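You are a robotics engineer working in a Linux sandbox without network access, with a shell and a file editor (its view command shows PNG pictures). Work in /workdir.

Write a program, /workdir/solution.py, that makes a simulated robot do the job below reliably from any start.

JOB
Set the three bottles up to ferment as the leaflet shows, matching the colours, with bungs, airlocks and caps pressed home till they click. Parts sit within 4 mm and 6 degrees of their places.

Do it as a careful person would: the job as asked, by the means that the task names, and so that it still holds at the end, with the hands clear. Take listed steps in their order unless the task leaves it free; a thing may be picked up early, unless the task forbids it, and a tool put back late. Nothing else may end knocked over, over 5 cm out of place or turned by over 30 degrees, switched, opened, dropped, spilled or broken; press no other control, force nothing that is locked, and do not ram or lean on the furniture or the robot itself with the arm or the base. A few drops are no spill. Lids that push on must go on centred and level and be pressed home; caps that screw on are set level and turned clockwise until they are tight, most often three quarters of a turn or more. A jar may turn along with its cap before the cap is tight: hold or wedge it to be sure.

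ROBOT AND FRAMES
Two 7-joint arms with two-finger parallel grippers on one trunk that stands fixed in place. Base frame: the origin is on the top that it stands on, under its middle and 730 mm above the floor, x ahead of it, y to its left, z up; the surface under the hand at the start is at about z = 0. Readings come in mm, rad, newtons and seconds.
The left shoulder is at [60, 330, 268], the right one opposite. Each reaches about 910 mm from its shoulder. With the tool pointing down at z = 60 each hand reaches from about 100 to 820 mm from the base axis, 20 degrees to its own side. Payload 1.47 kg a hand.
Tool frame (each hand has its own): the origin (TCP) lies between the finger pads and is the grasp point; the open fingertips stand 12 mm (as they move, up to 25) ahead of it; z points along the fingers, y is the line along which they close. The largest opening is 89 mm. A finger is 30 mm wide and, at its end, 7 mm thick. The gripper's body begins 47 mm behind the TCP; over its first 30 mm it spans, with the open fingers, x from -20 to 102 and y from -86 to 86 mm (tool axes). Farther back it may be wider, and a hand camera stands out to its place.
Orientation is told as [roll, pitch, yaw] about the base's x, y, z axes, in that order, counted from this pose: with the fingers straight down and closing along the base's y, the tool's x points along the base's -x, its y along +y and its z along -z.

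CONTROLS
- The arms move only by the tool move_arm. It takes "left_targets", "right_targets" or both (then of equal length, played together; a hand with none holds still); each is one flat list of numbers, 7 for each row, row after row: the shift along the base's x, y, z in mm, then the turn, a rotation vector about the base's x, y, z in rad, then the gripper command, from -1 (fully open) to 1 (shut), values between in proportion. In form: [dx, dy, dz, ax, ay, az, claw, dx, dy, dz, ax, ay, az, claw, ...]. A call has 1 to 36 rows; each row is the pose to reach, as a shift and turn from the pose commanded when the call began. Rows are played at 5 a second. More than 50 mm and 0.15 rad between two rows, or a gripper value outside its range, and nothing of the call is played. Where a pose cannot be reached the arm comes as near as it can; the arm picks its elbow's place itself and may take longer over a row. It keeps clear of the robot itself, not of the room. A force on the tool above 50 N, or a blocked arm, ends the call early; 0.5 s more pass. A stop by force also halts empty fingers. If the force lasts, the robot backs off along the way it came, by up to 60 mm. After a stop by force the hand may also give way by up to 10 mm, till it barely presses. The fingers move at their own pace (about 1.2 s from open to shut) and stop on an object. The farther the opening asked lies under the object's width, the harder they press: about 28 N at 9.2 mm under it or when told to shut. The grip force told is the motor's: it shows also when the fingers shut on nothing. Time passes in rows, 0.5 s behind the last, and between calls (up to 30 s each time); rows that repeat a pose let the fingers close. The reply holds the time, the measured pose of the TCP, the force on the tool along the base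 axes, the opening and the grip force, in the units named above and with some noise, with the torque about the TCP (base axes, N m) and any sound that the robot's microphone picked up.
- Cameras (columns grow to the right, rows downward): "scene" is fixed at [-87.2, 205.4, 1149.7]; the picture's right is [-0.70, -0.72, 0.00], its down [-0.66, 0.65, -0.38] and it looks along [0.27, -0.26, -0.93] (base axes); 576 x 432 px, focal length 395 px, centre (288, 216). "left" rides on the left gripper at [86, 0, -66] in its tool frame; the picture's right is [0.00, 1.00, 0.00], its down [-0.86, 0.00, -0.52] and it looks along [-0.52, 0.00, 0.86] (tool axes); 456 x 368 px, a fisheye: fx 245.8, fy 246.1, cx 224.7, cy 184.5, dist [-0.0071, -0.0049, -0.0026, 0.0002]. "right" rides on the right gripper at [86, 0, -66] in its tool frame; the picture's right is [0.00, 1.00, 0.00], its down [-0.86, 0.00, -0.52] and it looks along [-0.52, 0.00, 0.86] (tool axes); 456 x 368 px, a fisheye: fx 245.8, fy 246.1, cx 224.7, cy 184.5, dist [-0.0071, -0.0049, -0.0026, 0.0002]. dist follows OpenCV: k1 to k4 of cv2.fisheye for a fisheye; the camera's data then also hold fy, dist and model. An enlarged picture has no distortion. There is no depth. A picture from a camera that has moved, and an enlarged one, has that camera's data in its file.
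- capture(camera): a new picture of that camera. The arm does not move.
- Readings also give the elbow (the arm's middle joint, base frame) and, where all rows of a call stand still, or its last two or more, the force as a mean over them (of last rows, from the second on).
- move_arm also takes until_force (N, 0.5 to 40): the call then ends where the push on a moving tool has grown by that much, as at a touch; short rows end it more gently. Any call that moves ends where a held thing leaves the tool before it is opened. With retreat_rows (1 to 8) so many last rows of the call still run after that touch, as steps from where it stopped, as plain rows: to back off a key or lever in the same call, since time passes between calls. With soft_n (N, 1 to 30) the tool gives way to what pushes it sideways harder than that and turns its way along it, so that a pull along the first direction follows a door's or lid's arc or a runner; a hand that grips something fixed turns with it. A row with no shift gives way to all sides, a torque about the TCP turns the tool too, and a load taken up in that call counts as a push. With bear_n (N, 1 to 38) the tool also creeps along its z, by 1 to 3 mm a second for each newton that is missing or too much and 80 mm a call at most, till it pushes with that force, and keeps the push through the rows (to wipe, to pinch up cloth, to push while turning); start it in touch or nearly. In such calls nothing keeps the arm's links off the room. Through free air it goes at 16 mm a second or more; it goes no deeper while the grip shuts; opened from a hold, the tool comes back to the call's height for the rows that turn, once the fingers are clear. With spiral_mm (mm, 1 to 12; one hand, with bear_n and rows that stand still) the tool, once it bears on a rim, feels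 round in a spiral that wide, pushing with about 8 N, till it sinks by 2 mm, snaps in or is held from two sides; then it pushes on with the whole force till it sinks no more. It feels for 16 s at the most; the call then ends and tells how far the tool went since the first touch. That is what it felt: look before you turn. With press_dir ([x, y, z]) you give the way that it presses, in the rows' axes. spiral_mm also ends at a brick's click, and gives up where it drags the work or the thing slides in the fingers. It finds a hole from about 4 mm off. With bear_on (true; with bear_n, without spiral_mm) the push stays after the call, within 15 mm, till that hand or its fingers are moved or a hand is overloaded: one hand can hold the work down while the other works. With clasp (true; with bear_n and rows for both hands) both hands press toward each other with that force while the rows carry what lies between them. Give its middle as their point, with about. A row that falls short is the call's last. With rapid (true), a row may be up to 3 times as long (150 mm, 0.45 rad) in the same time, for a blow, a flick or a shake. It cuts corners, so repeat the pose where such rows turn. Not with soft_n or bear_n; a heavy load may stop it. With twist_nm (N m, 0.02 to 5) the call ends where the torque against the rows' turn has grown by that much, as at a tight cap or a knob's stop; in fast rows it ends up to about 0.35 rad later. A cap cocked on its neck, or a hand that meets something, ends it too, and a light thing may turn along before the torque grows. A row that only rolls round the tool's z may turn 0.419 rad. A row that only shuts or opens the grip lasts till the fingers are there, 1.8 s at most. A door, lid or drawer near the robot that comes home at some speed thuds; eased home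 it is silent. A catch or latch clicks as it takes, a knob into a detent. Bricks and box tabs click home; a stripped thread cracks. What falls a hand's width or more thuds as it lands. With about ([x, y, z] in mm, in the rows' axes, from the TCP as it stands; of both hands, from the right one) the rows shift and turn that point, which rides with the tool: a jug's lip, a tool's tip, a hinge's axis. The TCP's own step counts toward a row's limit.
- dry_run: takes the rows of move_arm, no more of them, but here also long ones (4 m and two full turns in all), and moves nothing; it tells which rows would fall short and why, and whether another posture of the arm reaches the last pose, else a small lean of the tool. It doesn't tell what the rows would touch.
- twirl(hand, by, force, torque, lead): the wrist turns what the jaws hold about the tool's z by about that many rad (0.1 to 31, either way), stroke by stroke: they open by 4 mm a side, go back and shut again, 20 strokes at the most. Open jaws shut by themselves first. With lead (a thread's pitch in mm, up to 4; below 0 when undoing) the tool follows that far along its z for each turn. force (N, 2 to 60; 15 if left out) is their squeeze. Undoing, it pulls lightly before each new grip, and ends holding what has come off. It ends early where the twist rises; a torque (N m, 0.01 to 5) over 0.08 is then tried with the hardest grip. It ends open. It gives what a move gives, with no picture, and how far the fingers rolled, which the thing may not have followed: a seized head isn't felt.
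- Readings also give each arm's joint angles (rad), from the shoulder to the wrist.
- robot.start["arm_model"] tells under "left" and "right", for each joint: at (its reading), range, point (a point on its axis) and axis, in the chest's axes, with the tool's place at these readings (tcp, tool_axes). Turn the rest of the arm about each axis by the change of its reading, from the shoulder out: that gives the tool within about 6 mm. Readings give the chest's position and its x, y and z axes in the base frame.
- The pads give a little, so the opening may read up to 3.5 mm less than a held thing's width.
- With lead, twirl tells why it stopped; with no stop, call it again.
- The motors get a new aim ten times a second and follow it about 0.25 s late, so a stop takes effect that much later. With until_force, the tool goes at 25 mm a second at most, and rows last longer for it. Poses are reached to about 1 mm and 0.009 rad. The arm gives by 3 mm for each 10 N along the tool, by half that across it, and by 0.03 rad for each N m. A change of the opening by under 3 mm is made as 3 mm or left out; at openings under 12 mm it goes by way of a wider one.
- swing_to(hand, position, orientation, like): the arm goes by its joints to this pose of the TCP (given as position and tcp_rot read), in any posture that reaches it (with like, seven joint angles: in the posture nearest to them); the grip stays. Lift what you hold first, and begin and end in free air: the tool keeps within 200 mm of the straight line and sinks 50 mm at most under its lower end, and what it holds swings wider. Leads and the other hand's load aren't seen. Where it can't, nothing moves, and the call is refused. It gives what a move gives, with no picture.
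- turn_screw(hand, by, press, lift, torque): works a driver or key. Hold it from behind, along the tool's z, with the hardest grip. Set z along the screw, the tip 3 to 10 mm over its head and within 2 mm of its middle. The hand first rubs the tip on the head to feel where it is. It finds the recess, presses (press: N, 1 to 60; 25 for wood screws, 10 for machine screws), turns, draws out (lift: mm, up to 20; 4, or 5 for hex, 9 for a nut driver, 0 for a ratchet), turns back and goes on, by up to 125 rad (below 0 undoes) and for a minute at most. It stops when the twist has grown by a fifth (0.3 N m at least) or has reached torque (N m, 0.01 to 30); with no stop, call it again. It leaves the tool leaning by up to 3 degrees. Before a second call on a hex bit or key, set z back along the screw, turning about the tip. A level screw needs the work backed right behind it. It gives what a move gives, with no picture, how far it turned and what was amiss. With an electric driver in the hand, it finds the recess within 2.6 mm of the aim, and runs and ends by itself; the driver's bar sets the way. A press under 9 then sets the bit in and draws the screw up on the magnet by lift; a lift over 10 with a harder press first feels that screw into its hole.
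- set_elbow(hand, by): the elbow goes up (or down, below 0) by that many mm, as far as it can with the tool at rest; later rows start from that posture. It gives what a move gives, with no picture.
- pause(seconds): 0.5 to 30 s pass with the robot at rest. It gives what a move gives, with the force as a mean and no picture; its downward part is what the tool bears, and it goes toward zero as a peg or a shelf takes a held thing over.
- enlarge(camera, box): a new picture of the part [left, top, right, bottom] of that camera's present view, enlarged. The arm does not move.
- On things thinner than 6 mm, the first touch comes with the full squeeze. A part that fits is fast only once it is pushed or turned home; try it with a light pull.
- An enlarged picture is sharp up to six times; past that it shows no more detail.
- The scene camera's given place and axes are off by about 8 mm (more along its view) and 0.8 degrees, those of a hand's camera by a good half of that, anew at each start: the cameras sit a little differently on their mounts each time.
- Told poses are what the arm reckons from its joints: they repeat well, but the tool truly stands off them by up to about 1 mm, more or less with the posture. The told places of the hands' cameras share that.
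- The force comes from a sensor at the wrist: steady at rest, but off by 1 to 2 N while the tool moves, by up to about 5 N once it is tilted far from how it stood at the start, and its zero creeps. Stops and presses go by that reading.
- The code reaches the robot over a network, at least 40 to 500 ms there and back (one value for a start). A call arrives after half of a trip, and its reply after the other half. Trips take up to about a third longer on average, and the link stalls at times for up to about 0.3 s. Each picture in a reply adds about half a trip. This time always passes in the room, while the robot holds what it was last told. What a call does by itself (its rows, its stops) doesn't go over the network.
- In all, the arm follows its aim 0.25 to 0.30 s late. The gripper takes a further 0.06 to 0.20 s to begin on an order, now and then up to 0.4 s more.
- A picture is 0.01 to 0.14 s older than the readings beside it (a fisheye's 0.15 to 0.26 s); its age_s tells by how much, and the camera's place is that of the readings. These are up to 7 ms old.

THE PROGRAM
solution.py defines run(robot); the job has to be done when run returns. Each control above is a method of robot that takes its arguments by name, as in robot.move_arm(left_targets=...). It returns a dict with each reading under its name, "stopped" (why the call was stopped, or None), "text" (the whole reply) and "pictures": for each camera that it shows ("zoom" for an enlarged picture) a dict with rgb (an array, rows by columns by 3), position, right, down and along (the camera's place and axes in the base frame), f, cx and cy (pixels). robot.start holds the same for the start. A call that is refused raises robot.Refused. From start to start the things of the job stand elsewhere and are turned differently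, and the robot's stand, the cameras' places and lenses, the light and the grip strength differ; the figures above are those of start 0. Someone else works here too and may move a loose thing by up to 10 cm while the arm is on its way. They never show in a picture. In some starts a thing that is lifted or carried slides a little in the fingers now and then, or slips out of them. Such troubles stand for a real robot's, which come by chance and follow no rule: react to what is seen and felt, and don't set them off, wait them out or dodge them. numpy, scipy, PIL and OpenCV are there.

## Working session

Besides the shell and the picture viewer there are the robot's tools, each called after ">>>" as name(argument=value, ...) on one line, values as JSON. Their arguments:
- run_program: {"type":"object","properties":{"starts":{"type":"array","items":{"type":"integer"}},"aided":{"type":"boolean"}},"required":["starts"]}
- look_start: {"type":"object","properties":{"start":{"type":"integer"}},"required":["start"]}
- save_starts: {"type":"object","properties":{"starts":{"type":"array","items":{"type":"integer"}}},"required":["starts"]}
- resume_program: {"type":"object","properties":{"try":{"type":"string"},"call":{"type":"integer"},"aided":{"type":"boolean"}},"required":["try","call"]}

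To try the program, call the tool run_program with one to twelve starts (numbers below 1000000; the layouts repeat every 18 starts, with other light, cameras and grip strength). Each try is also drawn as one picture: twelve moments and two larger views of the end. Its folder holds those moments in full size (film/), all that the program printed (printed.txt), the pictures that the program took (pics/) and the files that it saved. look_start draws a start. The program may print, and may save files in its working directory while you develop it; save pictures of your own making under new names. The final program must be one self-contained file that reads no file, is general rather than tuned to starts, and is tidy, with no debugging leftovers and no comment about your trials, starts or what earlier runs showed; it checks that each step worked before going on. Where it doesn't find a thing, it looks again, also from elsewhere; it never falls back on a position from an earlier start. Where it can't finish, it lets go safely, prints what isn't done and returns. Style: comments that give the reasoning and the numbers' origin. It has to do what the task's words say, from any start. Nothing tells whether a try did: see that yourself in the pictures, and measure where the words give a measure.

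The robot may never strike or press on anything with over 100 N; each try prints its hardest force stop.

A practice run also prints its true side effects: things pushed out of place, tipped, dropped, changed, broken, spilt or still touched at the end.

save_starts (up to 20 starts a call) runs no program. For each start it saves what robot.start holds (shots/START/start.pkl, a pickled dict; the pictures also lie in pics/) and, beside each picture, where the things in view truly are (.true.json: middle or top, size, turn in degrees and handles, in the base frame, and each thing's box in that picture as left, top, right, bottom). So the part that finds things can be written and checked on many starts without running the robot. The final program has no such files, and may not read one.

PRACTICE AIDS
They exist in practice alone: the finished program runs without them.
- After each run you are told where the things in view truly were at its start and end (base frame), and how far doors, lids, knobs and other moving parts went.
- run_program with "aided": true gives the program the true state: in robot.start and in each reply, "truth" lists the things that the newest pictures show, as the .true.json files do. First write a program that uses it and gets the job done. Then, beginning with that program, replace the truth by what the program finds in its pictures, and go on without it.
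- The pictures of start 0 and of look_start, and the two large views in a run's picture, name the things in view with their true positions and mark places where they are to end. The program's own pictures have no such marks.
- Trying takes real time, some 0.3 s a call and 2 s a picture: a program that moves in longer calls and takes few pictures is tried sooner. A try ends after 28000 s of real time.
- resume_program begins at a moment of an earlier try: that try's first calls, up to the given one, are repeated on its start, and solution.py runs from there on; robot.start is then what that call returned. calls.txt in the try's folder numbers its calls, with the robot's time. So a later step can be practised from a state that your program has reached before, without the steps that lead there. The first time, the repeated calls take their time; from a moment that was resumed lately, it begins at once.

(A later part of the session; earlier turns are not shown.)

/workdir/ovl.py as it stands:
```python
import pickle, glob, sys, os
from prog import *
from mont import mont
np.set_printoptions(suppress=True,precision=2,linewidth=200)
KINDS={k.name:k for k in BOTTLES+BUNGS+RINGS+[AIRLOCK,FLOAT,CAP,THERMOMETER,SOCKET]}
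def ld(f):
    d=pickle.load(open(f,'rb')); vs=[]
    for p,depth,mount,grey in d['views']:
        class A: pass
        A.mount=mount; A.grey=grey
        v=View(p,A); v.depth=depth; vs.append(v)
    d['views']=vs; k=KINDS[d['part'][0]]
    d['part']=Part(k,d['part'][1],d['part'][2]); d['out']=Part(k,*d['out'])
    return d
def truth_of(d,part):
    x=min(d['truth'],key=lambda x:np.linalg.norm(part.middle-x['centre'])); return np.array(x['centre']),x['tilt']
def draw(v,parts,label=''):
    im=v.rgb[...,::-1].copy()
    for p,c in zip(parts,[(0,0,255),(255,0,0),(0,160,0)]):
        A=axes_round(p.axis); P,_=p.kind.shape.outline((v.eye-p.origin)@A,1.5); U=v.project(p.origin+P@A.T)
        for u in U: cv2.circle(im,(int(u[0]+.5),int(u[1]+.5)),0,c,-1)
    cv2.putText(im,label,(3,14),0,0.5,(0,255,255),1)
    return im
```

```bash
cd /workdir && python3 -c "
import cv2, numpy as np
ims=[]
for n in (429,491,550,610,670,727,786,846,904,962):
    im=cv2.imread(f'runs/036_start436/pics/{n}_zoom.png'); c=np.zeros((456,456,3),np.uint8); c[:im.shape[0],:im.shape[1]]=im[:456,:456]; c=cv2.resize(c,(330,330),interpolation=cv2.INTER_AREA); cv2.putText(c,str(n),(5,20),0,0.7,(0,255,255),2); ims.append(c)
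cv2.imwrite('v/m436.png',np.vstack([np.hstack(ims[:5]),np.hstack(ims[5:])]))
"; cat runs/036_start436/pics/429_zoom.json; echo; cat runs/036_start436/pics/427_right.json 2>/dev/null| head -c 600; cat src/c_view.py
```

```text
{"position": [333.8, -402.5, 136.7], "right": [-0.0709, 0.9975, 0.0042], "down": [0.8539, 0.0586, 0.5172], "along": [0.5156, 0.0403, -0.8559], "f": 486.3, "cx": 193.2, "cy": 159.8, "age_s": 0.198}
{"position": [335.9, -399.2, 188.8], "right": [-0.0444, 0.999, 0.0021], "down": [0.8563, 0.037, 0.5152], "along": [0.5146, 0.0247, -0.857], "f": 245.8, "cx": 224.7, "cy": 184.5, "fy": 246.1, "dist": [-0.0071, -0.0049, -0.0026, 0.0002], "model": "fisheye", "age_s": 0.197}# ---------------------------------------------------------------------------- pictures

# Hue, its spread (degrees) and the least saturation of each colour, once the picture has
# been divided by the grey of the bare top.
HUES = {"purple": (288, 22, 0.25), "yellow": (46, 9, 0.5), "green": (116, 24, 0.25),
        "red": (6, 8, 0.3), "blue": (209, 14, 0.25), "wood": (24, 8, 0.35),
        "plum": (338, 22, 0.15), "cider": (40, 7, 0.35), "gooseberry": (79, 14, 0.28)}
FAR = 1e4
COARSE = 4  # pixels to a cell of a picture's map of what hides what


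def ramp(value, low, high):
    return np.clip((value - low) / (high - low), 0, 1)


def sample(image, pixels):
    """An image's values at many places, interpolated."""
    flat = np.float32(pixels).reshape(-1, 2)
    padded = np.zeros((-(-len(flat) // 1024) * 1024 or 1024, 2), np.float32)
    padded[:len(flat)] = flat
    out = cv2.remap(image, padded.reshape(-1, 1024, 2), None, cv2.INTER_LINEAR,
                    borderMode=cv2.BORDER_REPLICATE)
    return out.reshape(len(padded), -1)[:len(flat)].reshape(pixels.shape[:-1] + image.shape[2:])


class View:
    """A picture of a hand's camera (a fisheye) or an enlarged part of one (a pinhole)."""

    def __init__(self, picture, arm, robot_balls=None):
        self.rgb, self.arm, self.robot_balls = picture["rgb"], arm, robot_balls
        self.size = np.array(self.rgb.shape[1::-1])
        self.told_place = np.array(picture["position"], float)
        u, _, vt = np.linalg.svd(np.array([picture[k] for k in ("right", "down", "along")]).T)
        self.told_axes = u @ vt
        self.focal = np.array([picture["f"], picture.get("fy", picture["f"])])
        self.centre = np.array([picture["cx"], picture["cy"]]) - 0.5
        self.bend = [*picture["dist"][::-1], 1] if picture.get("model") == "fisheye" else None
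        self.maps, self.depth = {}, None
        self.remount(arm.mount)

    def remount(self, mount):
        self.eye = self.told_place + self.told_axes @ mount[:3]
        self.axes = self.told_axes @ turn(mount[3:])

    def project(self, points):
        seen = (points - self.eye) @ self.axes
        if self.bend is None:
            return self.centre + self.focal * seen[..., :2] / np.maximum(seen[..., 2:], 1e-3)
        out = np.maximum(np.hypot(seen[..., :1], seen[..., 1:2]), 1e-9)
        angle = np.minimum(np.arctan2(out, seen[..., 2:]), 1.5)  # far outside the picture
        return self.centre + self.focal * seen[..., :2] / out * angle * np.polyval(self.bend,
                                                                                   angle ** 2)

    def holds(self, pixels, border=0):
        return ((pixels >= border) & (pixels <= self.size - 1 - border)).all(-1)

    @cached_property
    def image(self):
        """The picture with the bare top at 1, which takes out the light's level and cast."""
        return cv2.GaussianBlur(np.float32(self.rgb / self.arm.grey), (0, 0), 0.8)

    @cached_property
    def grain(self):
        """The usual change of colour over two pixels, in the picture's middle."""
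        middle = self.image[40:-40:2, 40:-40]
        return np.median(length(middle[:, 2:] - middle[:, :-2])) + 0.002

    def cue(self, name):
        """How much each pixel looks like this, from 0 to 1."""
        if name not in self.maps:
            hue, saturation, value = cv2.split(cv2.cvtColor(self.image, cv2.COLOR_RGB2HSV))
            if name == "light":
                self.maps[name] = self.image.min(2)
            elif name == "white":
                lightness = value / self.top_light(saturation, value)
                self.maps[name] = ramp(lightness, 1.05, 1.3) * ramp(saturation, 0.36, 0.2)
            else:
                middle, spread, least = HUES[name]
                off = np.abs((hue - middle + 180) % 360 - 180)
                self.maps[name] = (ramp(off, 1.4 * spread, 0.8 * spread)
                                   * ramp(saturation, 0.6 * least, 1.2 * least))
        return self.maps[name]

    def top_light(self, saturation, value):
        """The brightness of the bare top round each pixel; it varies by a third over the top."""
        saturation, value = saturation[::COARSE, ::COARSE], value[::COARSE, ::COARSE]
        blur = min(50 * self.focal[0] / self.eye[2] / COARSE, 40)  # 50 mm on the top
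        bare = np.float32((saturation < 0.14) & (value > 0.6) & (self.depth > FAR / 2))
        light = value
        for _ in range(4):  # white things count less in each round
            dimmed = np.minimum(value, 1.08 * light)
            light = ((cv2.GaussianBlur(dimmed * bare, (0, 0), blur) + 0.002)
                     / (cv2.GaussianBlur(bare, (0, 0), blur) + 0.002))
        return cv2.resize(light, tuple(self.size))

    def rays(self):
        """The direction of each cell of COARSE pixels."""
        cells = np.dstack(np.meshgrid(*[np.arange(0, n, COARSE) for n in self.size]))
        flat = (cells - self.centre) / self.focal
        out = np.maximum(np.linalg.norm(flat, axis=2, keepdims=True), 1e-9)
        angle = np.arctan(out) if self.bend is None else out / np.polyval(self.bend, out ** 2)
        return np.dstack([flat / out * np.sin(angle), np.cos(angle)]) @ self.axes.T

    def screen(self, balls, boxes=()):
        """Note how far each ray gets before it meets the robot or one of these things."""
        rays = np.float32(self.rays())
        balls = np.vstack([self.robot_balls, *balls])
        offsets, radii = balls[:, :3] - self.eye, balls[:, 3] + np.minimum(balls[:, 4], 6)
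        distances = np.linalg.norm(offsets, axis=1)
        self.depth = np.full(rays.shape[:2], FAR, np.float32)
        self.maps.pop("white", None)
        for offset, radius, distance in zip(np.float32(offsets), radii, distances):
            if distance > radius + 18:  # nearer ones are the camera's own housing
                self.depth[(rays @ offset > np.sqrt(distance ** 2 - radius ** 2))
                           & (self.depth > distance)] = distance
        for box in boxes:
            start, way = (self.eye - box.centre) @ box.axes, rays @ box.axes + 1e-9
            sides = np.stack([(-start - box.half) / way, (-start + box.half) / way])
            near, far = sides.min(0).max(2), sides.max(0).min(2)
            self.depth = np.float32(np.where((near < far) & (near > 0),
                                             np.minimum(near, self.depth), self.depth))
        if self.bend is not None:  # the fisheye's corners are black
            self.depth[rays @ self.axes[:, 2] < np.cos(58 * DEGREE)] = 0

    def shows(self, points, pixels, beyond=0):
        """Which points lie in the picture with nothing before them, nor so far beyond."""
        shown = self.holds(pixels, 4)
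        if self.depth is not None:
            column, row = np.int32(pixels[shown] / COARSE + 0.5).T
            distance = np.linalg.norm(points[shown] - self.eye, axis=-1)
            shown[shown] = self.depth[row, column] > distance + beyond
        return shown

    def edges(self, points, normals, cue, reach):
        """Look for an edge within reach (mm) across each point of an outline.

        The cue tells which edges count: where a colour ends, where it gets darker outward
        ("white"), the outermost of those ("clear"), or any ("glass").

        Gives the edge's pixel, the picture's direction across it divided by the pixels per
        mm, and a weight from 0 (no edge) to 1.
        """
        pixels = self.project(points)
        tangents = unit(np.cross(normals, points - self.eye))
        along = unit(self.project(points + 0.1 * tangents) - pixels)
        across = along[:, ::-1] * [1, -1]
        scale = np.sum((self.project(points + 0.1 * normals) - pixels) * across, 1) * 10
        across, scale = across * np.sign(scale)[:, None], np.maximum(np.abs(scale), 1e-3)
        half = int(np.ceil(reach * np.median(scale))) + 4
        offsets = np.arange(-half, half + 1)
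        line = pixels[:, None] + across[:, None] * offsets[:, None]
        colours = sum(sample(self.image, line + along[:, None] * a) for a in (-1.5, 0, 1.5)) / 3
        strength = np.linalg.norm(colours[:, 4:-2] - colours[:, 2:-4], axis=2)
        if cue in ("white", "clear"):
            light = colours.min(2)
            strength = np.maximum(light[:, 2:-4] - light[:, 4:-2], 0)
        elif cue != "glass":  # a change of colour counts only where the thing's own colour ends
            own = sample(self.cue(cue), line)
            strength = strength * np.maximum(own[:, :-6] - own[:, 6:], 0)
        offsets = offsets[3:-3]
        appeal = strength * np.exp(-(offsets / half) ** 2)
        if cue == "clear":  # a clear wall has two edges, and the outer one may be the fainter
            crest = strength >= cv2.dilate(strength, np.ones((1, 3), np.uint8))
            appeal = np.minimum(strength, 0.05) * crest * np.exp(-(offsets / half - 0.6) ** 2)
        best = appeal.argmax(1).clip(1, len(offsets) - 2)
        left, peak, right = (strength[np.arange(len(points)), best + k] for k in (-1, 0, 1))
        fine = np.clip((left - right) / np.minimum(2 * (left - 2 * peak + right), -1e-9), -0.5, 0.5)
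        # Grain alone peaks at twice its median; the faintest edges of glass reach four times.
        weight = ramp(peak / self.grain, 2.2, 5) if cue == "glass" else ramp(peak, 0, 0.08)
        return pixels + across * (offsets[best] + fine)[:, None], across / scale[:, None], weight


def top_grey(views):
    """The colour of the bare top: the median over the middle of the work place."""
    x, y = grid(np.arange(150, 600, 10), np.arange(-350, 550, 10))
    colours = []
    for view in views:
        pixels = view.project(np.column_stack([x, y, 0 * x]))
        colours.append(sample(view.rgb, pixels[view.holds(pixels, 40)]))
    return np.median(np.vstack(colours), 0)


def adjust(misses, weights, state, spread, tolerance):
    """One robust Gauss-Newton step; the state is drawn to 0 with the given spreads."""
    miss = misses(state)
    slope = np.column_stack([(misses(state + 1e-3 * step) - miss) * 1e3
                             for step in np.diag(spread)])
    change = np.zeros(len(state))
    for _ in range(6):
        weight = weights / (1 + ((miss + slope @ change) / tolerance) ** 2) ** 2
        change = np.linalg.solve(slope.T @ (slope * weight[:, None]) + np.eye(len(state)),
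                                 -slope.T @ (weight * miss) - state / spread)
    return state + change * spread


def sight_outline(part, view, reach, cue=None):
    """The part's outline in its own frame, and the edges that the view shows along it."""
    axes = axes_round(part.axis)
    gap = max(1.5, 1.5 * np.linalg.norm(view.eye - part.middle) / view.focal[0])
    points, normals = part.kind.shape.outline((view.eye - part.origin) @ axes, gap)
    points, normals = part.origin + points @ axes.T, normals @ axes.T
    shown = view.shows(points, view.project(points))
    if shown.sum() < 5:
        return None
    return (points[shown], *view.edges(points[shown], normals[shown], cue or part.kind.rim, reach))


def fit(part, views, shift, twist=0.0, reaches=(4, 2, 1), cue=None, axes=np.eye(3)):
    """Move a part so that its outline lies on the edges in the views.

    shift (mm) and twist (rad) tell how far off it may be along and round the given axes.
    Gives the part, and the share of its outline that lies on an edge.
    """
    spread = np.concatenate([np.ones(3) * shift, np.ones(3) * twist]) + 1e-6
    state, middle = np.zeros(6), part.middle

    def misses(state):
        rotation, centre = turn(axes @ state[3:]), middle + axes @ state[:3]
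        return np.hstack([np.sum((view.project(centre + arms @ rotation.T) - pixels) * across, 1)
                          for view, arms, pixels, across, _ in seen])

    for reach in reaches:
        now, seen = part.moved(axes @ state[:3], axes @ state[3:]), []
        for view in views:
            if sighting := sight_outline(now, view, reach, cue):
                points, *edges = sighting
                seen.append((view, (points - now.middle) @ turn(axes @ state[3:]), *edges))
        if not seen:
            return part, 0.0
        weights = np.concatenate([s[-1] for s in seen])
        # Half a pixel is as near as an edge can be told; the model's own error is 0.3 mm.
        pixel = np.linalg.norm(np.vstack([s[3] for s in seen]), axis=1)
        state = adjust(misses, weights, state, spread, np.maximum(0.3 + pixel / 2, reach / 3))
    support = np.mean(weights / (1 + (misses(state) / (0.6 + pixel / 2)) ** 4))
    return part.moved(axes @ state[:3], axes @ state[3:]), support


def fit_mount(views, ring):
    """Fit the camera's mount and a ring's place to views from several sides and heights.

    Gives the mount, and the median distance of the edges from the outline.
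    """
    start = views[0].arm.mount

    def misses(state):
        for view in views:
            view.remount(start + state[:6])
        return np.concatenate([np.sum((view.project(points + state[6:]) - pixels) * across, 1)
                               for view, points, pixels, across, _ in seen])

    spread = np.array([5] * 3 + [DEGREE] * 3 + [8, 8, 0.01])
    state = np.zeros(len(spread))
    for reach in (10, 8, 6, 4, 3, 2, 1, 1):
        seen = []
        for view in views:
            view.remount(start + state[:6])
            if sighting := sight_outline(ring.moved(state[6:]), view, reach):
                seen.append((view, sighting[0] - state[6:], *sighting[1:]))
        weights = np.concatenate([s[-1] for s in seen])
        state = adjust(misses, weights, state, spread, max(0.25, reach / 4))
    return start + state[:6], np.median(np.abs(misses(state))[weights > 0.5])
```

View /workdir/v/m436.png

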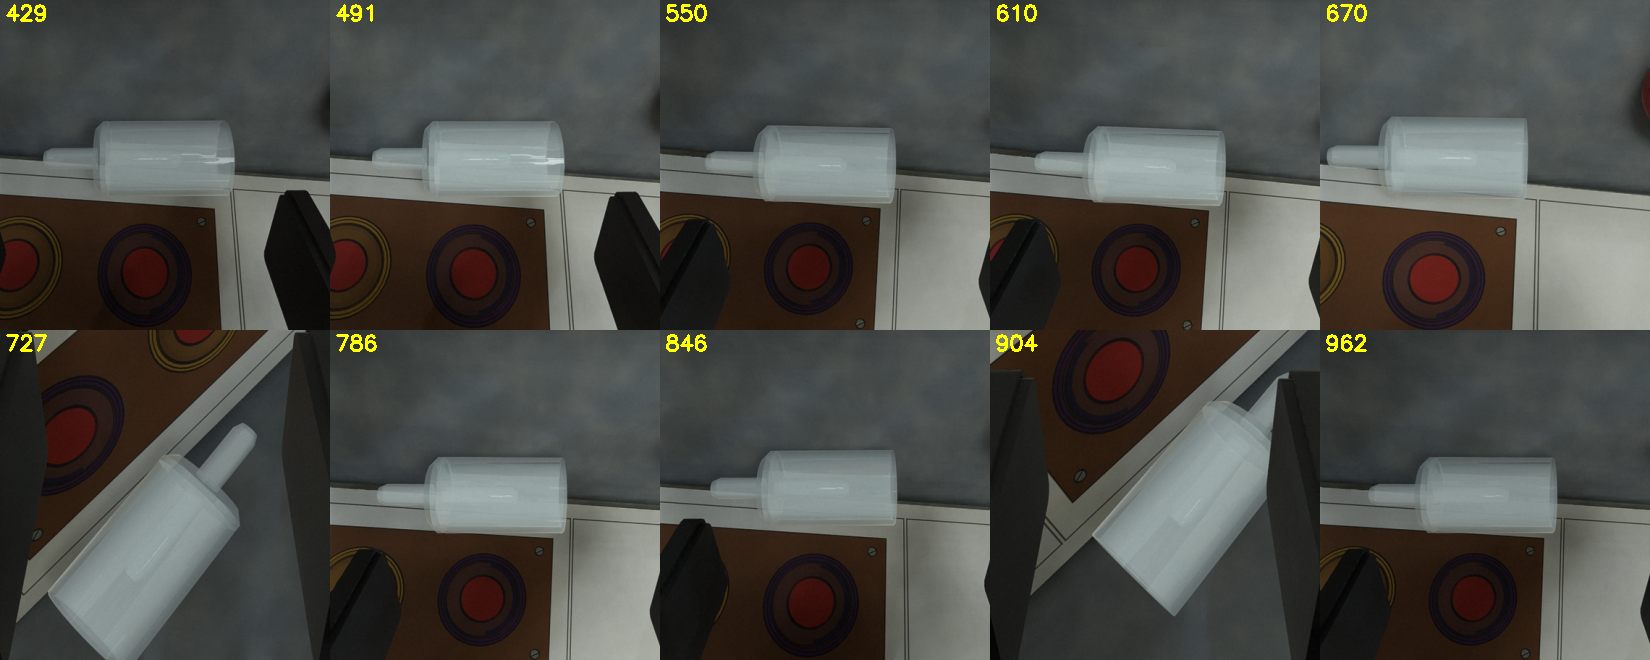

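```bash
cd /workdir && ls -d runs/*start* | awk -F'start' '{ if ($2 % 18 == 4) print $0 }'; grep -n -E "== (next_move|survey|fetch)|MISHAP" runs/033_start364/log.txt | cut -c1-330 | head -40; ls runs/033_start364/st | tr '\n' ' '; cat stl.py; cat src/b_things.py
```

```text
runs/015_start112
runs/020_start202
runs/027_start346
runs/033_start364
runs/036_start436
68:[109] == survey 171s plum bottle[189.8 403.   76.8]/0 cider bottle[465.  192.5  76. ]/0 gooseberry bottle[406.9  86.8  75.9]/0 purple bung[113.9 208.9  15.1]/0 yellow bung[106.   34.9  15.6]/0 green bung[182.7  37.9  15.2]/0 float[ 175.9 -316.4   23.9]/0 float[ 48.7 101.1  23.5]/0 float[160.5 125.1  23.5]/0 cap[ 394.1 -296.3 
69:[109] == next_move 9s right gooseberry bottle [406.9  86.8  75.9] -> 2 [ 289.5 -105.2   93. ] cost 1.7 head/tilt [array([-90.,   0.]), array([-90.,   0.])] contact 141 hc 0.0
83:[119] == fetch 24s True
98:[129] == next_move 0s left cider bottle [465.  192.5  76. ] -> 1 [290.   0.  93.] cost 1.9 head/tilt [array([0., 0.]), array([0., 0.])] contact 141 hc 0.0
114:[142] == fetch 17s True
130:[153] == next_move 0s left plum bottle [189.8 403.   76.8] -> 0 [290.4 105.   93. ] cost 4.3 head/tilt [array([ 30., -15.]), array([ 15., -15.])] contact 141 hc 0.0
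145:[164] == fetch 14s True
161:[175] == next_move 1s right green bung [181.4  38.4  15.2] -> 2 [ 289.3 -104.9  170. ] cost 2.8 head/tilt [array([120.,   0.]), array([60.,  0.])] contact 22 hc 0.0
182:[191] == fetch 18s True
205:[208] == next_move 1s right yellow bung [105.8  34.6  15.6] -> 1 [289.9  -0.1 170. ] cost 3.9 head/tilt [array([45.,  0.]), array([60.,  0.])] contact 22 hc 0.0
219:[218] == fetch 10s True
244:[237] == next_move 0s right purple bung [113.8 208.1  15.1] -> 0 [290.1 104.6 170. ] cost 6.4 head/tilt [array([-105.,  -15.]), array([105., -15.])] contact 22 hc 0.0
260:[248] == fetch 18s True
284:[265] == next_move 21s left airlock [394.8 -27.1  15.8] -> 0 [289.6 105.3 201.5] cost 7.6 head/tilt [array([-105.,   45.]), array([ 60., -45.])] contact 60 hc 0.0
305:[279] == fetch 26s True
326:[294] == next_move 12s left airlock [ 150.  -235.6   16.2] -> 2 [ 289.4 -106.2  201.5] cost 13.7 head/tilt [array([ 47., -30.]), array([-45.,  60.])] contact 50 hc 1.5
347:[305] == fetch 20s True
373:[324] == next_move 18s right airlock [ 427.2 -396.6   16. ] -> None [470.  30.  16.] cost 12.9 head/tilt [array([-178.,    0.]), array([-178.,    0.])] contact 38.5 hc 6.0
394:[337] == fetch 25s True
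407:[348] == next_move 1s left airlock [470.   30.1  16.6] -> 1 [289.1  -0.2 201.5] cost 7.6 head/tilt [array([-88.,  45.]), array([ 15., -45.])] contact 60 hc 0.0
427:[361] == fetch 17s True
448:[376] == next_move 7s right float [160.4 124.5  23.6] -> 0 [290.1 104.7 227.5] cost 3.8 head/tilt [array([45.,  0.]), array([0., 0.])] contact 42 hc 0.0
468:[392] == fetch 23s True
484:[403] == next_move 5s right float [ 49.  101.5  23.5] -> 1 [289.2  -0.4 227.5] cost 6.1 head/tilt [array([ 30., -15.]), array([  0., -15.])] contact 42 hc 1.5
499:[414] == fetch 15s True
516:[426] == next_move 2s right float [ 177.6 -316.4   23.7] -> 2 [ 291.  -105.6  227.5] cost 13.3 head/tilt [array([ 15., -30.]), array([  0., -30.])] contact 42 hc 2.5
532:[436] == fetch 12s True
548:[447] == next_move 4s right cap [ 394.4 -294.8    7.5] -> 0 [289.5 105.4 239.5] cost 3.1 head/tilt [array([-135.,    0.]), array([0., 0.])] contact 7.5 hc 0.0
562:[457] == fetch 16s True
587:[476] == next_move 3s right cap [ 220.4 -456.5    7.9] -> 1 [289.    0.3 239.5] cost 6.7 head/tilt [array([-45., -15.]), array([  0., -15.])] contact 7.5 hc 1.0
603:[488] == fetch 16s True
629:[508] == next_move 1s right cap [  75.4 -215.3    6.8] -> 2 [ 289.9 -106.1  239.5] cost 13.3 head/tilt [array([ 75., -30.]), array([-15., -30.])] contact 7.5 hc 2.5
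644:[519] == fetch 13s True
669:[538] == next_move 0s right thermometer [ 318.  -428.7   83.1] -> 3 [ 289.2 -171.    89.5] cost 3.3 head/tilt [array([  0., -15.]), array([-45., -15.])] contact 135 hc 0.0
683:[549] == fetch 13s True
109.pkl 129.pkl 153.pkl 175.pkl 202.pkl 208.pkl 231.pkl 237.pkl 260.pkl 265.pkl 289.pkl 294.pkl 317.pkl 324.pkl 348.pkl 371.pkl 376.pkl 403.pkl 426.pkl 447.pkl 471.pkl 476.pkl 503.pkl 508.pkl 533.pkl 538.pkl 560.pkl start.pkl import pickle
from ovl import *
def state(run,n):
    D=pickle.load(open(f'/workdir/runs/{run}/st/{n:03d}.pkl','rb')); S=pickle.load(open(f'/workdir/runs/{run}/st/start.pkl','rb'))
    class R: start=S; Refused=Exception
    s=Job(R); s.link.readings.update(D['readings']); un=lambda t:Part(KINDS[t[0]],*t[1:])
    for a,d in zip(s.arms,D['arms']): a.__dict__.update(d)
    b=Bench([un(t) for t in D['rings']],[a.chain.foot for a in s.arms]); b.socket=un(D['socket']); b.pegs=D['pegs']; b.rack,*b.leaflet=[Box(*x) for x in D['boxes']]
    s.scene=Scene(s.arms,b); s.scene.loose=[un(t) for t in D['loose']]; s.scene.stacks=[[un(t) for t in st] for st in D['stacks']]
    return s
def put(arm,q):
    p,A=(a[0] for a in arm.chain.forward(q[None])[:2]); r=arm.link.readings
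    r[arm.name+'_joint angles']=q; r[arm.name+'_position']=p; r[arm.name+'_tcp_rot']=Rotation.from_matrix(A@REST_AXES).as_euler('xyz'); arm.position,arm.axes=p,A
def worst(arm,q,balls,obs,n=3):
    r=[clearance(arm_balls(arm.chain,np.atleast_2d(q),balls),[o]).min() for o in obs]
    return [(round(r[i],1),type(obs[i]).__name__,obs[i].centre.round()) for i in np.argsort(r)[:n]]
# ---------------------------------------------------------------------------- the things

class Shape:
    """A solid of revolution round z, given by its profile of (radius, height) corners."""

    def __init__(self, *corners):
        self.profile = np.array(corners, float)
        self.radius, self.length = self.profile.max(0)
        self.sides = np.roll(self.profile, -1, 0) - self.profile
        self.normals = unit(self.sides[:, ::-1] * [1, -1])
        # A raster of the section, four cells a mm and shrunk by one, tells what is inside.
        raster = np.zeros((int(self.length * 4) + 17, int(self.radius * 4) + 9), np.uint8)
        cv2.fillPoly(raster, [np.int32((self.profile + [0, 2]) * 64)], 1, shift=4)
        self.raster = cv2.erode(raster, np.ones((3, 3), np.uint8))

    def contains(self, points):
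        rows, columns = self.raster.shape
        row = np.clip(np.round((points[..., 2] + 2) * 4), 0, rows - 1)
        column = np.minimum(np.round(np.hypot(points[..., 0], points[..., 1]) * 4), columns - 1)
        return self.raster[row.astype(int), column.astype(int)] > 0

    def outline(self, eye, gap=1.5):
        """Points and normals of the outline that is seen from the eye, in the shape's frame."""
        out, bearing = np.hypot(*eye[:2]), heading_of(eye)
        found = []  # rows of radius, height, angle, radial normal, axial normal
        for i, (corner, side, normal) in enumerate(zip(self.profile, self.sides, self.normals)):
            if corner[0] > 0:  # a corner shows where just one of its two faces is in view
                angle = np.linspace(0, 2 * np.pi, int(6.3 * corner[0] / gap) + 4, endpoint=False)
                sight = np.column_stack([out * np.cos(angle - bearing), 0 * angle + eye[2]])
                before, after = (sight - corner) @ self.normals[i - 1], (sight - corner) @ normal
                shown = before * after < 0
                mixed = np.outer(abs(after), self.normals[i - 1]) + np.outer(abs(before), normal)
                found.append(np.column_stack([np.tile(corner, (len(angle), 1)), angle,
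                                              unit(mixed)])[shown])
            if abs(normal[0]) > 1e-6 and corner[0] + side[0] / 2 > 0:  # a flank turns away
                cos = (corner[0] - normal[1] * (eye[2] - corner[1]) / normal[0]) / (out + 1e-6)
                if abs(cos) < 1:
                    seen_length = np.linalg.norm(side) * out / np.hypot(out, eye[2] - corner[1])
                    count = int(seen_length / gap) + 1
                    share, sign = grid((np.arange(count) + 0.5) / count, [-1, 1])
                    found.append(np.column_stack([corner + np.outer(share, side),
                                                  bearing + sign * np.arccos(cos),
                                                  np.tile(normal, (2 * count, 1))]))
        radius, height, angle, radial, axial = np.vstack(found).T
        points = level(angle) * radius[:, None] + np.outer(height, UP)
        normals = level(angle) * radial[:, None] + np.outer(axial, UP)
        size = np.hypot(2 * self.radius, self.length)
        rays = points[:, None] + unit(eye - points)[:, None] * np.arange(-size, size, 2)[:, None]
        free = ~self.contains(rays).any(1)
        return points[free], normals[free]


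class Panel:
    """A flat rectangle that reaches along z from the middle of its bottom edge."""

    def __init__(self, width, height):
        self.radius, self.length = width / 2, height

    def outline(self, eye, gap):
        x = np.arange(-self.radius, self.radius, 3 * gap)
        z, side = grid(np.arange(0, self.length, 3 * gap), [-1, 1])
        normals = np.vstack([np.outer(0 * x - 1, UP), np.outer(side, [1, 0, 0])])
        return np.column_stack([np.append(x, side * self.radius), np.zeros(len(normals)),
                                np.append(0 * x, z)]), normals


def turned(*corners):
    """A solid shape from its outer corners, bottom first."""
    return Shape((0, corners[0][1]), *corners, (0, corners[-1][1]))


@dataclass(eq=False)
class Kind:
    name: str
    family: str
    shape: Shape
    cue: str           # its colour
    rim: str           # what marks its outline: its colour, "white" or "glass" (any edge)
    drums: tuple       # (radius, from, to) of cylinders that enclose it
    showy: tuple = ()  # the stretch of its axis that has the colour
    grips: tuple = ()  # (radius, height, how far the fingertips reach past), the best first


def bottle_kind(wine, neck):
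    # The glass is frosted, so the wine's colour shows best round its surface. A bottle is
    # taken by its neck; one that has fallen over, round its centre of mass.
    shape = turned((31, 0), (31, 95), (26.7, 111), (neck, 128), (neck, 150))
    return Kind(f"{wine} bottle", "bottle", shape, wine, "glass",
                ((31, 0, 113), (26, 113, 125), (neck, 125, 150)), (74, 98),
                ((neck, 141, 9), (31, 62, 11), (31, 72, 9), (31, 52, 9)))


def bung_kind(colour, head):
    shape = turned((head - 4.5, 0), (head - 3.2, 5), (head - 3.2, 14), (head, 14), (head, 29.3),
                   (head - 0.7, 30))
    return Kind(f"{colour} bung", "bung", shape, colour, colour,
                ((head - 3.2, 0, 14), (head, 14, 30)), (0, 30),
                ((head, 22, 6), (head - 3.2, 8, 4)))


# The leaflet's colours, from the tray's left end to its right.
COLOURS = ("purple", "yellow", "green")
BOTTLES = [bottle_kind("plum", 19), bottle_kind("cider", 16.7), bottle_kind("gooseberry", 14.8)]
BUNGS = [bung_kind("purple", 19), bung_kind("yellow", 17), bung_kind("green", 15)]
AIRLOCK = Kind("airlock", "airlock",
               turned((2.6, 0), (4.3, 3), (4.3, 22), (12, 22), (16, 26), (16, 77)),
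               "white", "white", ((4.3, 0, 22), (16, 22, 77)), (22, 77),
               (*((16, height, 7) for height in (60, 50, 69, 40, 32)), (4.3, 5, 5)))
FLOAT = Kind("float", "float", turned((11, 0), (11, 46.3), (10.3, 47)), "blue", "blue",
             ((11, 0, 47),), (0, 47), ((11, 42, 5), (11, 23.5, 6), (11, 5, 5)))
CAP = Kind("cap", "cap", turned((19.3, 0), (19.3, 14.3), (18.6, 15)), "red", "red",
           ((19.3, 0, 15),), (0, 15), ((19.3, 7.5, 4.5),))
THERMOMETER = Kind("thermometer", "thermometer",
                   turned((3, 0), (5, 3), (5, 125), (7, 125), (7, 143)), "white", "glass",
                   ((5, 0, 125), (7, 125, 143)), (30, 121), ((7, 135, 7), (5, 95, 3)))
HOLLOW = (FLOAT, CAP)  # their outline is the same either way up
SLENDER = (AIRLOCK, THERMOMETER)  # they can't stand on their lower ends
RINGS = [Kind(f"{colour} ring", "ring",
              Shape((32.1, 0), (37.9, 0), (37.9, 25), (35.1, 25), (32.1, 22)), colour, colour,
              ((37.9, 0, 25),)) for colour in COLOURS]
# Only the socket's top face shines; its side looks like the wood.
SOCKET = Kind("socket", "socket", Shape((7.4, 0), (10.6, 0), (10.6, 0.2), (7.4, 0.2)),
              "yellow", "glass", ((10.6, -34, 0),))
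LEAFLET = Kind("leaflet", "leaflet", Panel(420, 297), "white", "white", ((210, 0, 297),))

TRAY_TOP = 18.0
RING_PITCH = 105.0
SOCKET_TOP = 52.0


@dataclass
class Seat:
    """Heights of a part's bottom end on its way into its place."""
    entry: float    # where it would stand on the rim, if it missed the hole
    release: float  # where it is let go
    home: float
    tolerance: float  # how far off the middle its chamfers still lead it in
    clicks: bool = False


# A push fit rests 1 to 2 mm over its home. The fingers cannot follow a float into the
# airlock, so it sinks the last 15 mm by itself.
SEATS = {"bottle": Seat(43, 18, 18, 3), "bung": Seat(168, 155, 154, 1.5, True),
         "airlock": Seat(184, 163, 162, 2.5, True), "float": Seat(239, 204, 189, 2),
         "cap": Seat(239, 232, 230, 1, True), "thermometer": Seat(SOCKET_TOP, 18, 18, 2)}


@dataclass(eq=False)
class Part:
    """A thing of some kind: the middle of its bottom end, and its axis toward the top end."""
    kind: Kind
    origin: np.ndarray
    axis: np.ndarray = field(default_factory=UP.copy)
    vetted: bool = False  # it is known not to be in the way of the steps before its own
    detours: int = 0      # how often it has been moved aside
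    pressed: bool = False  # it has clicked
    presses: int = 0

    def at(self, height):
        return self.origin + self.axis * height

    @property
    def middle(self):
        return self.at(self.kind.shape.length / 2)

    @property
    def heights(self):
        """Those of its lowest and its highest point."""
        spread = np.sqrt(max(0, 1 - self.axis[2] ** 2))
        ends = [self.at(height)[2] + side * radius * spread for radius, *span in self.kind.drums
                for height in span for side in (-1, 1)]
        return min(ends), max(ends)

    def take_pose(self, other):
        self.origin, self.axis = other.origin, other.axis

    def moved(self, shift=(0, 0, 0), twist=(0, 0, 0)):
        """The same thing shifted, and turned round its middle."""
        axis = turn(twist) @ self.axis
        origin = self.middle + shift - axis * self.kind.shape.length / 2
        return replace(self, origin=origin, axis=axis)

    def into(self, position, axes):
        """The same thing as told in a tool's frame."""
        return replace(self, origin=(self.origin - position) @ axes, axis=self.axis @ axes)

    def out_of(self, position, axes):
        """The inverse of into."""
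        return replace(self, origin=position + axes @ self.origin, axis=axes @ self.axis)

    def balls(self, margin):
        """Balls round its drums, for a thing that is carried."""
        out = []
        for radius, low, high in self.kind.drums:
            inset = min(radius * 0.6, (high - low) / 2)
            out += balls_on_line(self.at(low + inset), self.at(high - inset), radius, margin)
        return np.array(out)
```

```bash
cd /workdir && cat src/d_arm.py; cat t8.py
```

```text
# ---------------------------------------------------------------------------- the arms

FULL_OPENING = 89.0
CAMERA = np.array([86.0, 0.0, -66.0])   # in the tool frame
REST_AXES = np.diag([-1.0, 1.0, -1.0])  # the tool's axes at roll = pitch = yaw = 0


def fingertip(opening):
    """How far the tips stand ahead of the TCP: 12 when open, more as the 55 mm links swing."""
    return np.sqrt(55 ** 2 - (opening / 2 - 9) ** 2) - 30


def balls_in_box(low, high, radius, margin):
    """Balls (x, y, z, radius, margin) that fill the skin of a box."""
    spans = [np.linspace(a + radius, b - radius, int(np.ceil((b - a) / radius / 1.6 - 0.25)))
             if b - a > 2 * radius else np.array([(a + b) / 2]) for a, b in zip(low, high)]
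    centres = np.column_stack(grid(*spans))
    skin = ((centres == centres.min(0)) | (centres == centres.max(0))).any(1)
    return [(*centre, radius, margin) for centre in centres[skin]]


def balls_on_line(start, end, radius, margin):
    count = int(np.linalg.norm(np.subtract(end, start)) / radius) + 2
    return [(*centre, radius, margin) for centre in np.linspace(start, end, count)]


# The margin that each ball wants round it grows with the distance from the fingertips,
# as does the error of its place. Housing, plug, camera and wrist, in the tool frame:
HAND_BODY = np.array(
    balls_in_box((-21, -50, -110), (30, 50, -47), 13, 7)
    + balls_in_box((-34, -46, -150), (36, 46, -100), 17, 8)
    + balls_in_box((-56, -17, -116), (-30, 17, -79), 10, 7)
    + balls_in_box((76, -15, -89), (106, 15, -55), 10, 6)
    + balls_on_line((40, 0, -112), (85, 0, -85), 11, 6)
    + balls_on_line((0, 0, -160), (0, 0, -255), 43, 10))
# A finger from its pad's tip: a plate 30 wide and 7 thick, a boss behind it, and the links.
FINGER = np.array(
    balls_in_box((-15, 0, -37), (15, 7, 0), 3.5, 1)
    + balls_on_line((0, 7, -16), (0, 9, -40), 7, 1.5)
    + balls_on_line((0, 16, -42), (0, 38, -74), 11, 4))


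def finger_balls(opening):
    """Both fingers at one opening, or at each of many."""
    shift = np.stack(np.broadcast_arrays(0, opening / 2, fingertip(opening), 0, 0), -1)
    one = FINGER + shift[..., None, :]
    return np.concatenate([one, one * [1, -1, 1, 1, 1]], -2)


def hand_balls(opening):
    return np.vstack([finger_balls(opening), HAND_BODY])


def carried(balls, position, axes):
    """Balls of the tool frame at many poses: an array (pose, ball, 5)."""
    out = np.array(np.broadcast_to(balls, (len(position), *balls.shape[-2:])))
    out[..., :3] = position[:, None] + balls[..., :3] @ np.swapaxes(axes, 1, 2)
    return out


class Chain:
    """The kinematics of one arm, from the model that the robot tells, for many postures."""

    def __init__(self, start, hand):
        model = start["arm_model"][hand]
        chest, axes = np.array(start["chest position"]), np.array(start["chest axes"])
        self.zero = np.array(model["at"])
        self.limits = np.array(model["range"])
        self.points = chest + np.array(model["point"]) @ axes
        self.directions = unit(np.array(model["axis"]) @ axes)
        self.tcp = chest + np.array(model["tcp"]) @ axes
        self.axes = (np.array(model["tool_axes"]) @ axes).T
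        self.shoulder = self.points[0]
        self.foot = self.shoulder * [1, 1, 0]

    def forward(self, q):
        """TCP, tool axes, and each joint's point and direction."""
        rotation, shift = np.tile(np.eye(3), (len(q), 1, 1)), np.zeros((len(q), 3))
        points, directions = [], []
        for point, direction, angle in zip(self.points, self.directions, (q - self.zero).T):
            points.append(rotation @ point + shift)
            directions.append(rotation @ direction)
            rotation = rotation @ turn(angle[:, None] * direction)
            shift = points[-1] - rotation @ point
        return (rotation @ self.tcp + shift, rotation @ self.axes,
                np.stack(points, 1), np.stack(directions, 1))

    def _improve(self, q, position, axes, free, spin):
        """One damped least-squares step; 300 mm of shift count as much as 1 rad."""
        tcp, now, points, directions = self.forward(q)
        rolls, z = directions, now[:, None, :, 2]
        if spin:
            miss = turn_between(now, axes)
        else:
            miss = np.cross(now[..., 2], axes[..., 2])
            rolls = directions - z * np.sum(directions * z, -1, keepdims=True)
        miss = np.hstack([(position - tcp) / 300, miss])
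        slope = np.concatenate([np.cross(directions, tcp[:, None] - points) / 300, rolls], 2)
        slope = slope * np.array(free)[:, None]
        gram = np.swapaxes(slope, 1, 2) @ slope + 3e-4 * np.eye(6)
        step = (slope @ np.linalg.solve(gram, miss[..., None]))[..., 0]
        step /= np.maximum(1, np.abs(step).max(1, keepdims=True) / 0.4)
        return q + step, np.linalg.norm(miss, axis=1) < 0.005

    def solve(self, position, axes):
        """The postures with the elbow straight up (third joint at 0), and which are valid."""
        wrist = position - 250 * axes[..., 2] - self.shoulder
        q = np.tile([0.0, 0.0, 0.0, 2.0, 0.0, 1.1, 0.0], (len(position), 1))
        q[:, 0] = heading_of(wrist) * np.sign(self.directions[0, 2])
        for _ in range(18):
            q, reached = self._improve(q, position, axes, [1, 1, 0, 1, 1, 1, 0], False)
        _, now, _, directions = self.forward(q)
        q[:, 6] = np.sum(turn_between(now, axes) * directions[:, 6], 1)
        q[:, 4] = wrap(q[:, 4])
        return q, reached & self.allows(q)

    def follow(self, q, position, axes):
        """The postures after a short straight move: the arm changes its joints least."""
        for _ in range(5):
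            q, reached = self._improve(q, position, axes, [1] * 7, True)
        return q, reached & self.allows(q)

    def allows(self, q):
        """Clear of the joints' limits, and of full stretch, which the elbow has at 0.35 rad."""
        inside = (q > self.limits[:, 0] + 0.1) & (q < self.limits[:, 1] - 0.1)
        return inside.all(1) & (q[:, 3] > 0.7)

    def strain(self, q):
        """A cost for postures near those bounds, where corrections may no longer fit in."""
        slack = np.minimum(q - self.limits[:, 0], self.limits[:, 1] - q).min(1)
        return 6 * np.maximum(0.45 - slack, 0) + 6 * np.maximum(1.2 - q[:, 3], 0)

    def link_balls(self, q):
        """Upper arm, forearm and wrist: an array (posture, ball, 5).

        The links are about 46 mm in radius, and step aside at the shoulder, the elbow and
        the wrist, along those joints' axes.
        """
        _, _, points, directions = self.forward(q)
        mirror = np.sign(self.directions[0, 2])
        shoulder, top, elbow, wrist, flange = (points[:, i] for i in (0, 2, 3, 4, 6))
        upper, fore = directions[:, 2] * mirror, directions[:, 4] * mirror
        aside = [directions[:, i] * mirror * step for i, step in ((1, 85), (3, -80), (5, -68))]
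        corners = [shoulder, shoulder + aside[0], shoulder + aside[0] + 110 * upper,
                   top - 130 * upper, top - 40 * upper, elbow, elbow + aside[1],
                   wrist - 280 * fore + aside[1], wrist - 260 * fore, wrist - 180 * fore,
                   wrist - 110 * fore, wrist - 70 * fore + aside[2], wrist + aside[2], wrist,
                   flange]
        centres = [c for a, b in zip(corners, corners[1:]) for c in (a, (a + b) / 2)]
        return np.dstack([np.stack(centres, 1), np.tile([48.0, 12.0], (len(q), len(centres), 1))])


class Link:
    """The robot, with its last readings and the sounds heard since they were last cleared."""

    def __init__(self, robot):
        self.robot, self.readings, self.sounds = robot, dict(robot.start), []

    def call(self, control, **arguments):
        try:
            reply = getattr(self.robot, control)(**arguments)
        except self.robot.Refused as refusal:
            raise Blocked(f"{control} was refused: {refusal}") from None
        self.readings.update(reply)
        if reply.get("heard"):
            self.sounds.append(str(reply["heard"]))
        return reply

    def clicked(self):
        return any(word in sound for sound in self.sounds for word in ("snap", "click"))


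class Arm:
    """One arm with its hand and camera.

    Rows count from the commanded pose, round which the measured one plays by 0.6 mm, so
    the commanded pose is kept here.
    """

    def __init__(self, link, name):
        self.link, self.name = link, name
        self.chain = Chain(link.robot.start, name)
        self.position, self.axes = self.measured()
        self.asked_opening = FULL_OPENING
        self.mount = np.zeros(6)  # the camera's error: shift and turn in its own axes
        self.grey = None          # the colour of the bare top in this camera
        self.load = None          # the part in the fingers, in the tool frame
        self.parked = None        # the posture in which it waits for the other arm
        self.way_out = None       # the height from which it has come down to a place
        self.still = False
        self.first_picture, self.first_pose = link.robot.start["pictures"][name], self.measured()

    def reading(self, key):
        return np.array(self.link.readings[f"{self.name}_{key}"], float)

    @property
    def posture(self):
        return self.reading("joint angles")

    @property
    def elbow_out(self):
        """Whether the elbow is swung so far aside that the hand would dip deep in a swing."""
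        return abs(self.posture[2]) > 0.9

    @property
    def opening(self):
        return float(self.reading("width"))

    def measured(self):
        rotation = Rotation.from_euler("xyz", self.reading("tcp_rot")).as_matrix()
        return self.reading("position"), rotation @ REST_AXES

    def carried(self):
        """The load in the base frame."""
        return self.load.out_of(*self.measured())

    def camera(self):
        """The data that a picture taken now would come with."""
        (position, axes), (first_position, first_axes) = self.measured(), self.first_pose
        rotation, first = axes @ first_axes.T, self.first_picture
        return {**first, **{key: rotation @ first[key] for key in ("right", "down", "along")},
                "position": position + rotation @ (first["position"] - first_position)}

    def rows(self, position, axes, step, hold):
        shift, twist = position - self.position, turn_between(self.axes, axes)
        count = int(max(np.linalg.norm(shift) / step, np.linalg.norm(twist) / 0.13)) + 1
        claw = float(np.clip(1 - 2 * self.asked_opening / FULL_OPENING, -1, 1))
        shares = [(i + 1) / count for i in range(count)] + [1] * hold
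        return [float(v) for share in shares for v in (*shift * share, *twist * share, claw)]

    def move(self, position, axes=None, step=40, hold=0, until_force=None):
        """Go straight to a pose. With until_force, tells whether it ended at a touch."""
        axes = self.axes if axes is None else axes
        step = max(step, length(position - self.position) / 32)  # 36 rows at most
        arguments = {f"{self.name}_targets": self.rows(position, axes, step, hold)}
        if until_force:
            arguments["until_force"] = until_force
        touched = self.arrive(self.link.call("move_arm", **arguments), position, axes, until_force)
        self.still = hold > 1 and not touched
        return touched

    def arrive(self, reply, position, axes, guarded=False):
        """Where the tool stops or falls short, the commanded pose is the one that it got to."""
        stop, self.still = reply["stopped"], False
        if stop and not guarded:
            self.link.call("pause", seconds=0.5)  # at full speed it overshoots, and comes back
            self.position, self.axes = self.measured()
            raise Mishap(str(stop).split(";")[0])
        there, its_axes = self.measured()
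        short = length(there - position) > 10 or length(turn_between(its_axes, axes)) > 0.1
        self.position, self.axes = (there, its_axes) if stop or short else (position, axes)
        if short and not stop:
            raise Blocked(f"the {self.name} arm fell short of a pose")
        return bool(stop)

    def settle(self):
        """Let the arm be still for longer than a picture's age."""
        if not self.still:
            self.move(self.position, hold=0)
            self.still = True

    def set_opening(self, opening):
        if opening != self.asked_opening:
            self.asked_opening = opening
            self.move(self.position)

    def swing(self, q, halvings=2):
        """Go to a posture by the joints, which leaves no doubt about elbow and wrist.

        A swing that is refused, as too wide or too near the robot, is made in halves. A
        quarter of one is so short that a straight move takes the same path.
        """
        position, axes = (a[0] for a in self.chain.forward(q[None])[:2])
        angles = Rotation.from_matrix(axes @ REST_AXES).as_euler("xyz")
        try:
            reply = self.link.call("swing_to", hand=self.name, position=position.tolist(),
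                                   orientation=angles.tolist(), like=q.tolist())
        except Blocked:
            if halvings:
                self.swing((self.posture + q) / 2, halvings - 1)
                self.swing(q, halvings - 1)
            else:
                self.move(position, axes, step=20)
        else:
            self.arrive(reply, position, axes)

    def balls(self):
        """The whole arm as it stands, without its load."""
        position, axes = self.measured()
        hand = carried(hand_balls(self.opening), position[None], axes[None])
        return np.vstack([hand[0], self.chain.link_balls(self.posture[None])[0]])


# offline planning test on found parts, with routes
from dl import *
from stl import put, worst
import prog
K={k.name:k for k in BOTTLES+BUNGS+RINGS+[AIRLOCK,FLOAT,CAP,THERMOMETER]}
def setup(i):
    if not os.path.exists(f'v/start{i}.pkl'):
        D=pickle.load(open(RUNS[i]+'/data.pkl','rb')); pickle.dump({**D['start'],'pictures':{'left':None,'right':None}},open(f'v/start{i}.pkl','wb'))
    class R: start=pickle.load(open(f'v/start{i}.pkl','rb')); Refused=Exception
    j=Job(R); B0,found=pickle.load(open(f'v/found{i}.pkl','rb'))
    B=Bench([Part(K[r.kind.name],r.origin) for r in B0.rings],B0.feet); B.leaflet,B.rack,B.pegs=B0.leaflet,B0.rack,B0.pegs
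    S=j.scene=Scene(j.arms,B); S.loose=[Part(K[p.kind.name],p.origin,p.axis) for p,s in found if s>.3]
    if i==7 and sum(p.kind is CAP for p in S.loose)<3: S.loose.append(Part(CAP,np.array([206,-354,0.])))
    for a in j.arms: put(a,a.parked)
    return j,S
import os
def say(m,i):
    t=[np.degrees(heading_and_tilt(poses_at(p,[s.hold],np.array([s.heading]))[1][0])[1]) for p,s in ((m.part,m.pick),(m.target,m.place))]
    return f"{m.part.kind.name[:3]}{m.arm.name[0].upper()}>{'%d'%i if i is not None else '(%d,%d,%d)'%(*m.target.middle[:2],np.degrees(angle_between(m.target.axis,UP)).round())}:{m.cost:.0f}"+(f"/{t[0]:.0f},{t[1]:.0f}" if max(np.abs(t))>3 else '')+(f"h{m.pick.hold.contact}" if m.pick.hold.cost else '')
def go(j,arm,q):
    if np.abs(q-arm.posture).max()<0.05: return ''
    J=Journey(arm,q,j.obstacles(arm)); flag=[]; ww=J.winding_way
    def w(): t=time.time(); r=ww(); flag.append('~%.0fs'%(time.time()-t)); return r
    J.winding_way=w; st=J.way(); put(arm,q)
    return ' NOWAY' if st is None else ''.join(flag)
def simulate(j,S,routes=True,limit=30):
    out=[]
    while S.undone() and len(out)<limit:
        try: m,i=S.next_move()
        except Mishap as e: out.append('FAIL '+str(e)+str([(p.middle.round(),p.axis.round(1)) for p in S.loose if p.kind is S.undone()[0][0][0]])); break
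        s=say(m,i); a=m.arm; o=j.other(a)
        if routes:
            a.asked_opening=a.link.readings[a.name+'_width']=m.pick.hold.width+9
            s+=go(j,o,o.parked)+go(j,a,m.pick.posture)
        S.loose.remove(m.part); S.memo.clear()
        if routes: a.load=m.pick.hold.part; s+=go(j,a,m.place.posture); a.load=None
        out.append(s)
        if i is None: S.loose.append(replace(m.target,detours=m.part.detours+1,vetted=True))
        else: S.stacks[i].append(S.target(m.part.kind,i,SEATS[m.part.kind.family].home))
    return out
if __name__=='__main__':
  for i in map(int,sys.argv[1:]):
    t=time.time(); j,S=setup(i); out=simulate(j,S); print(i,'%.0fs'%(time.time()-t),*out,flush=True)
```

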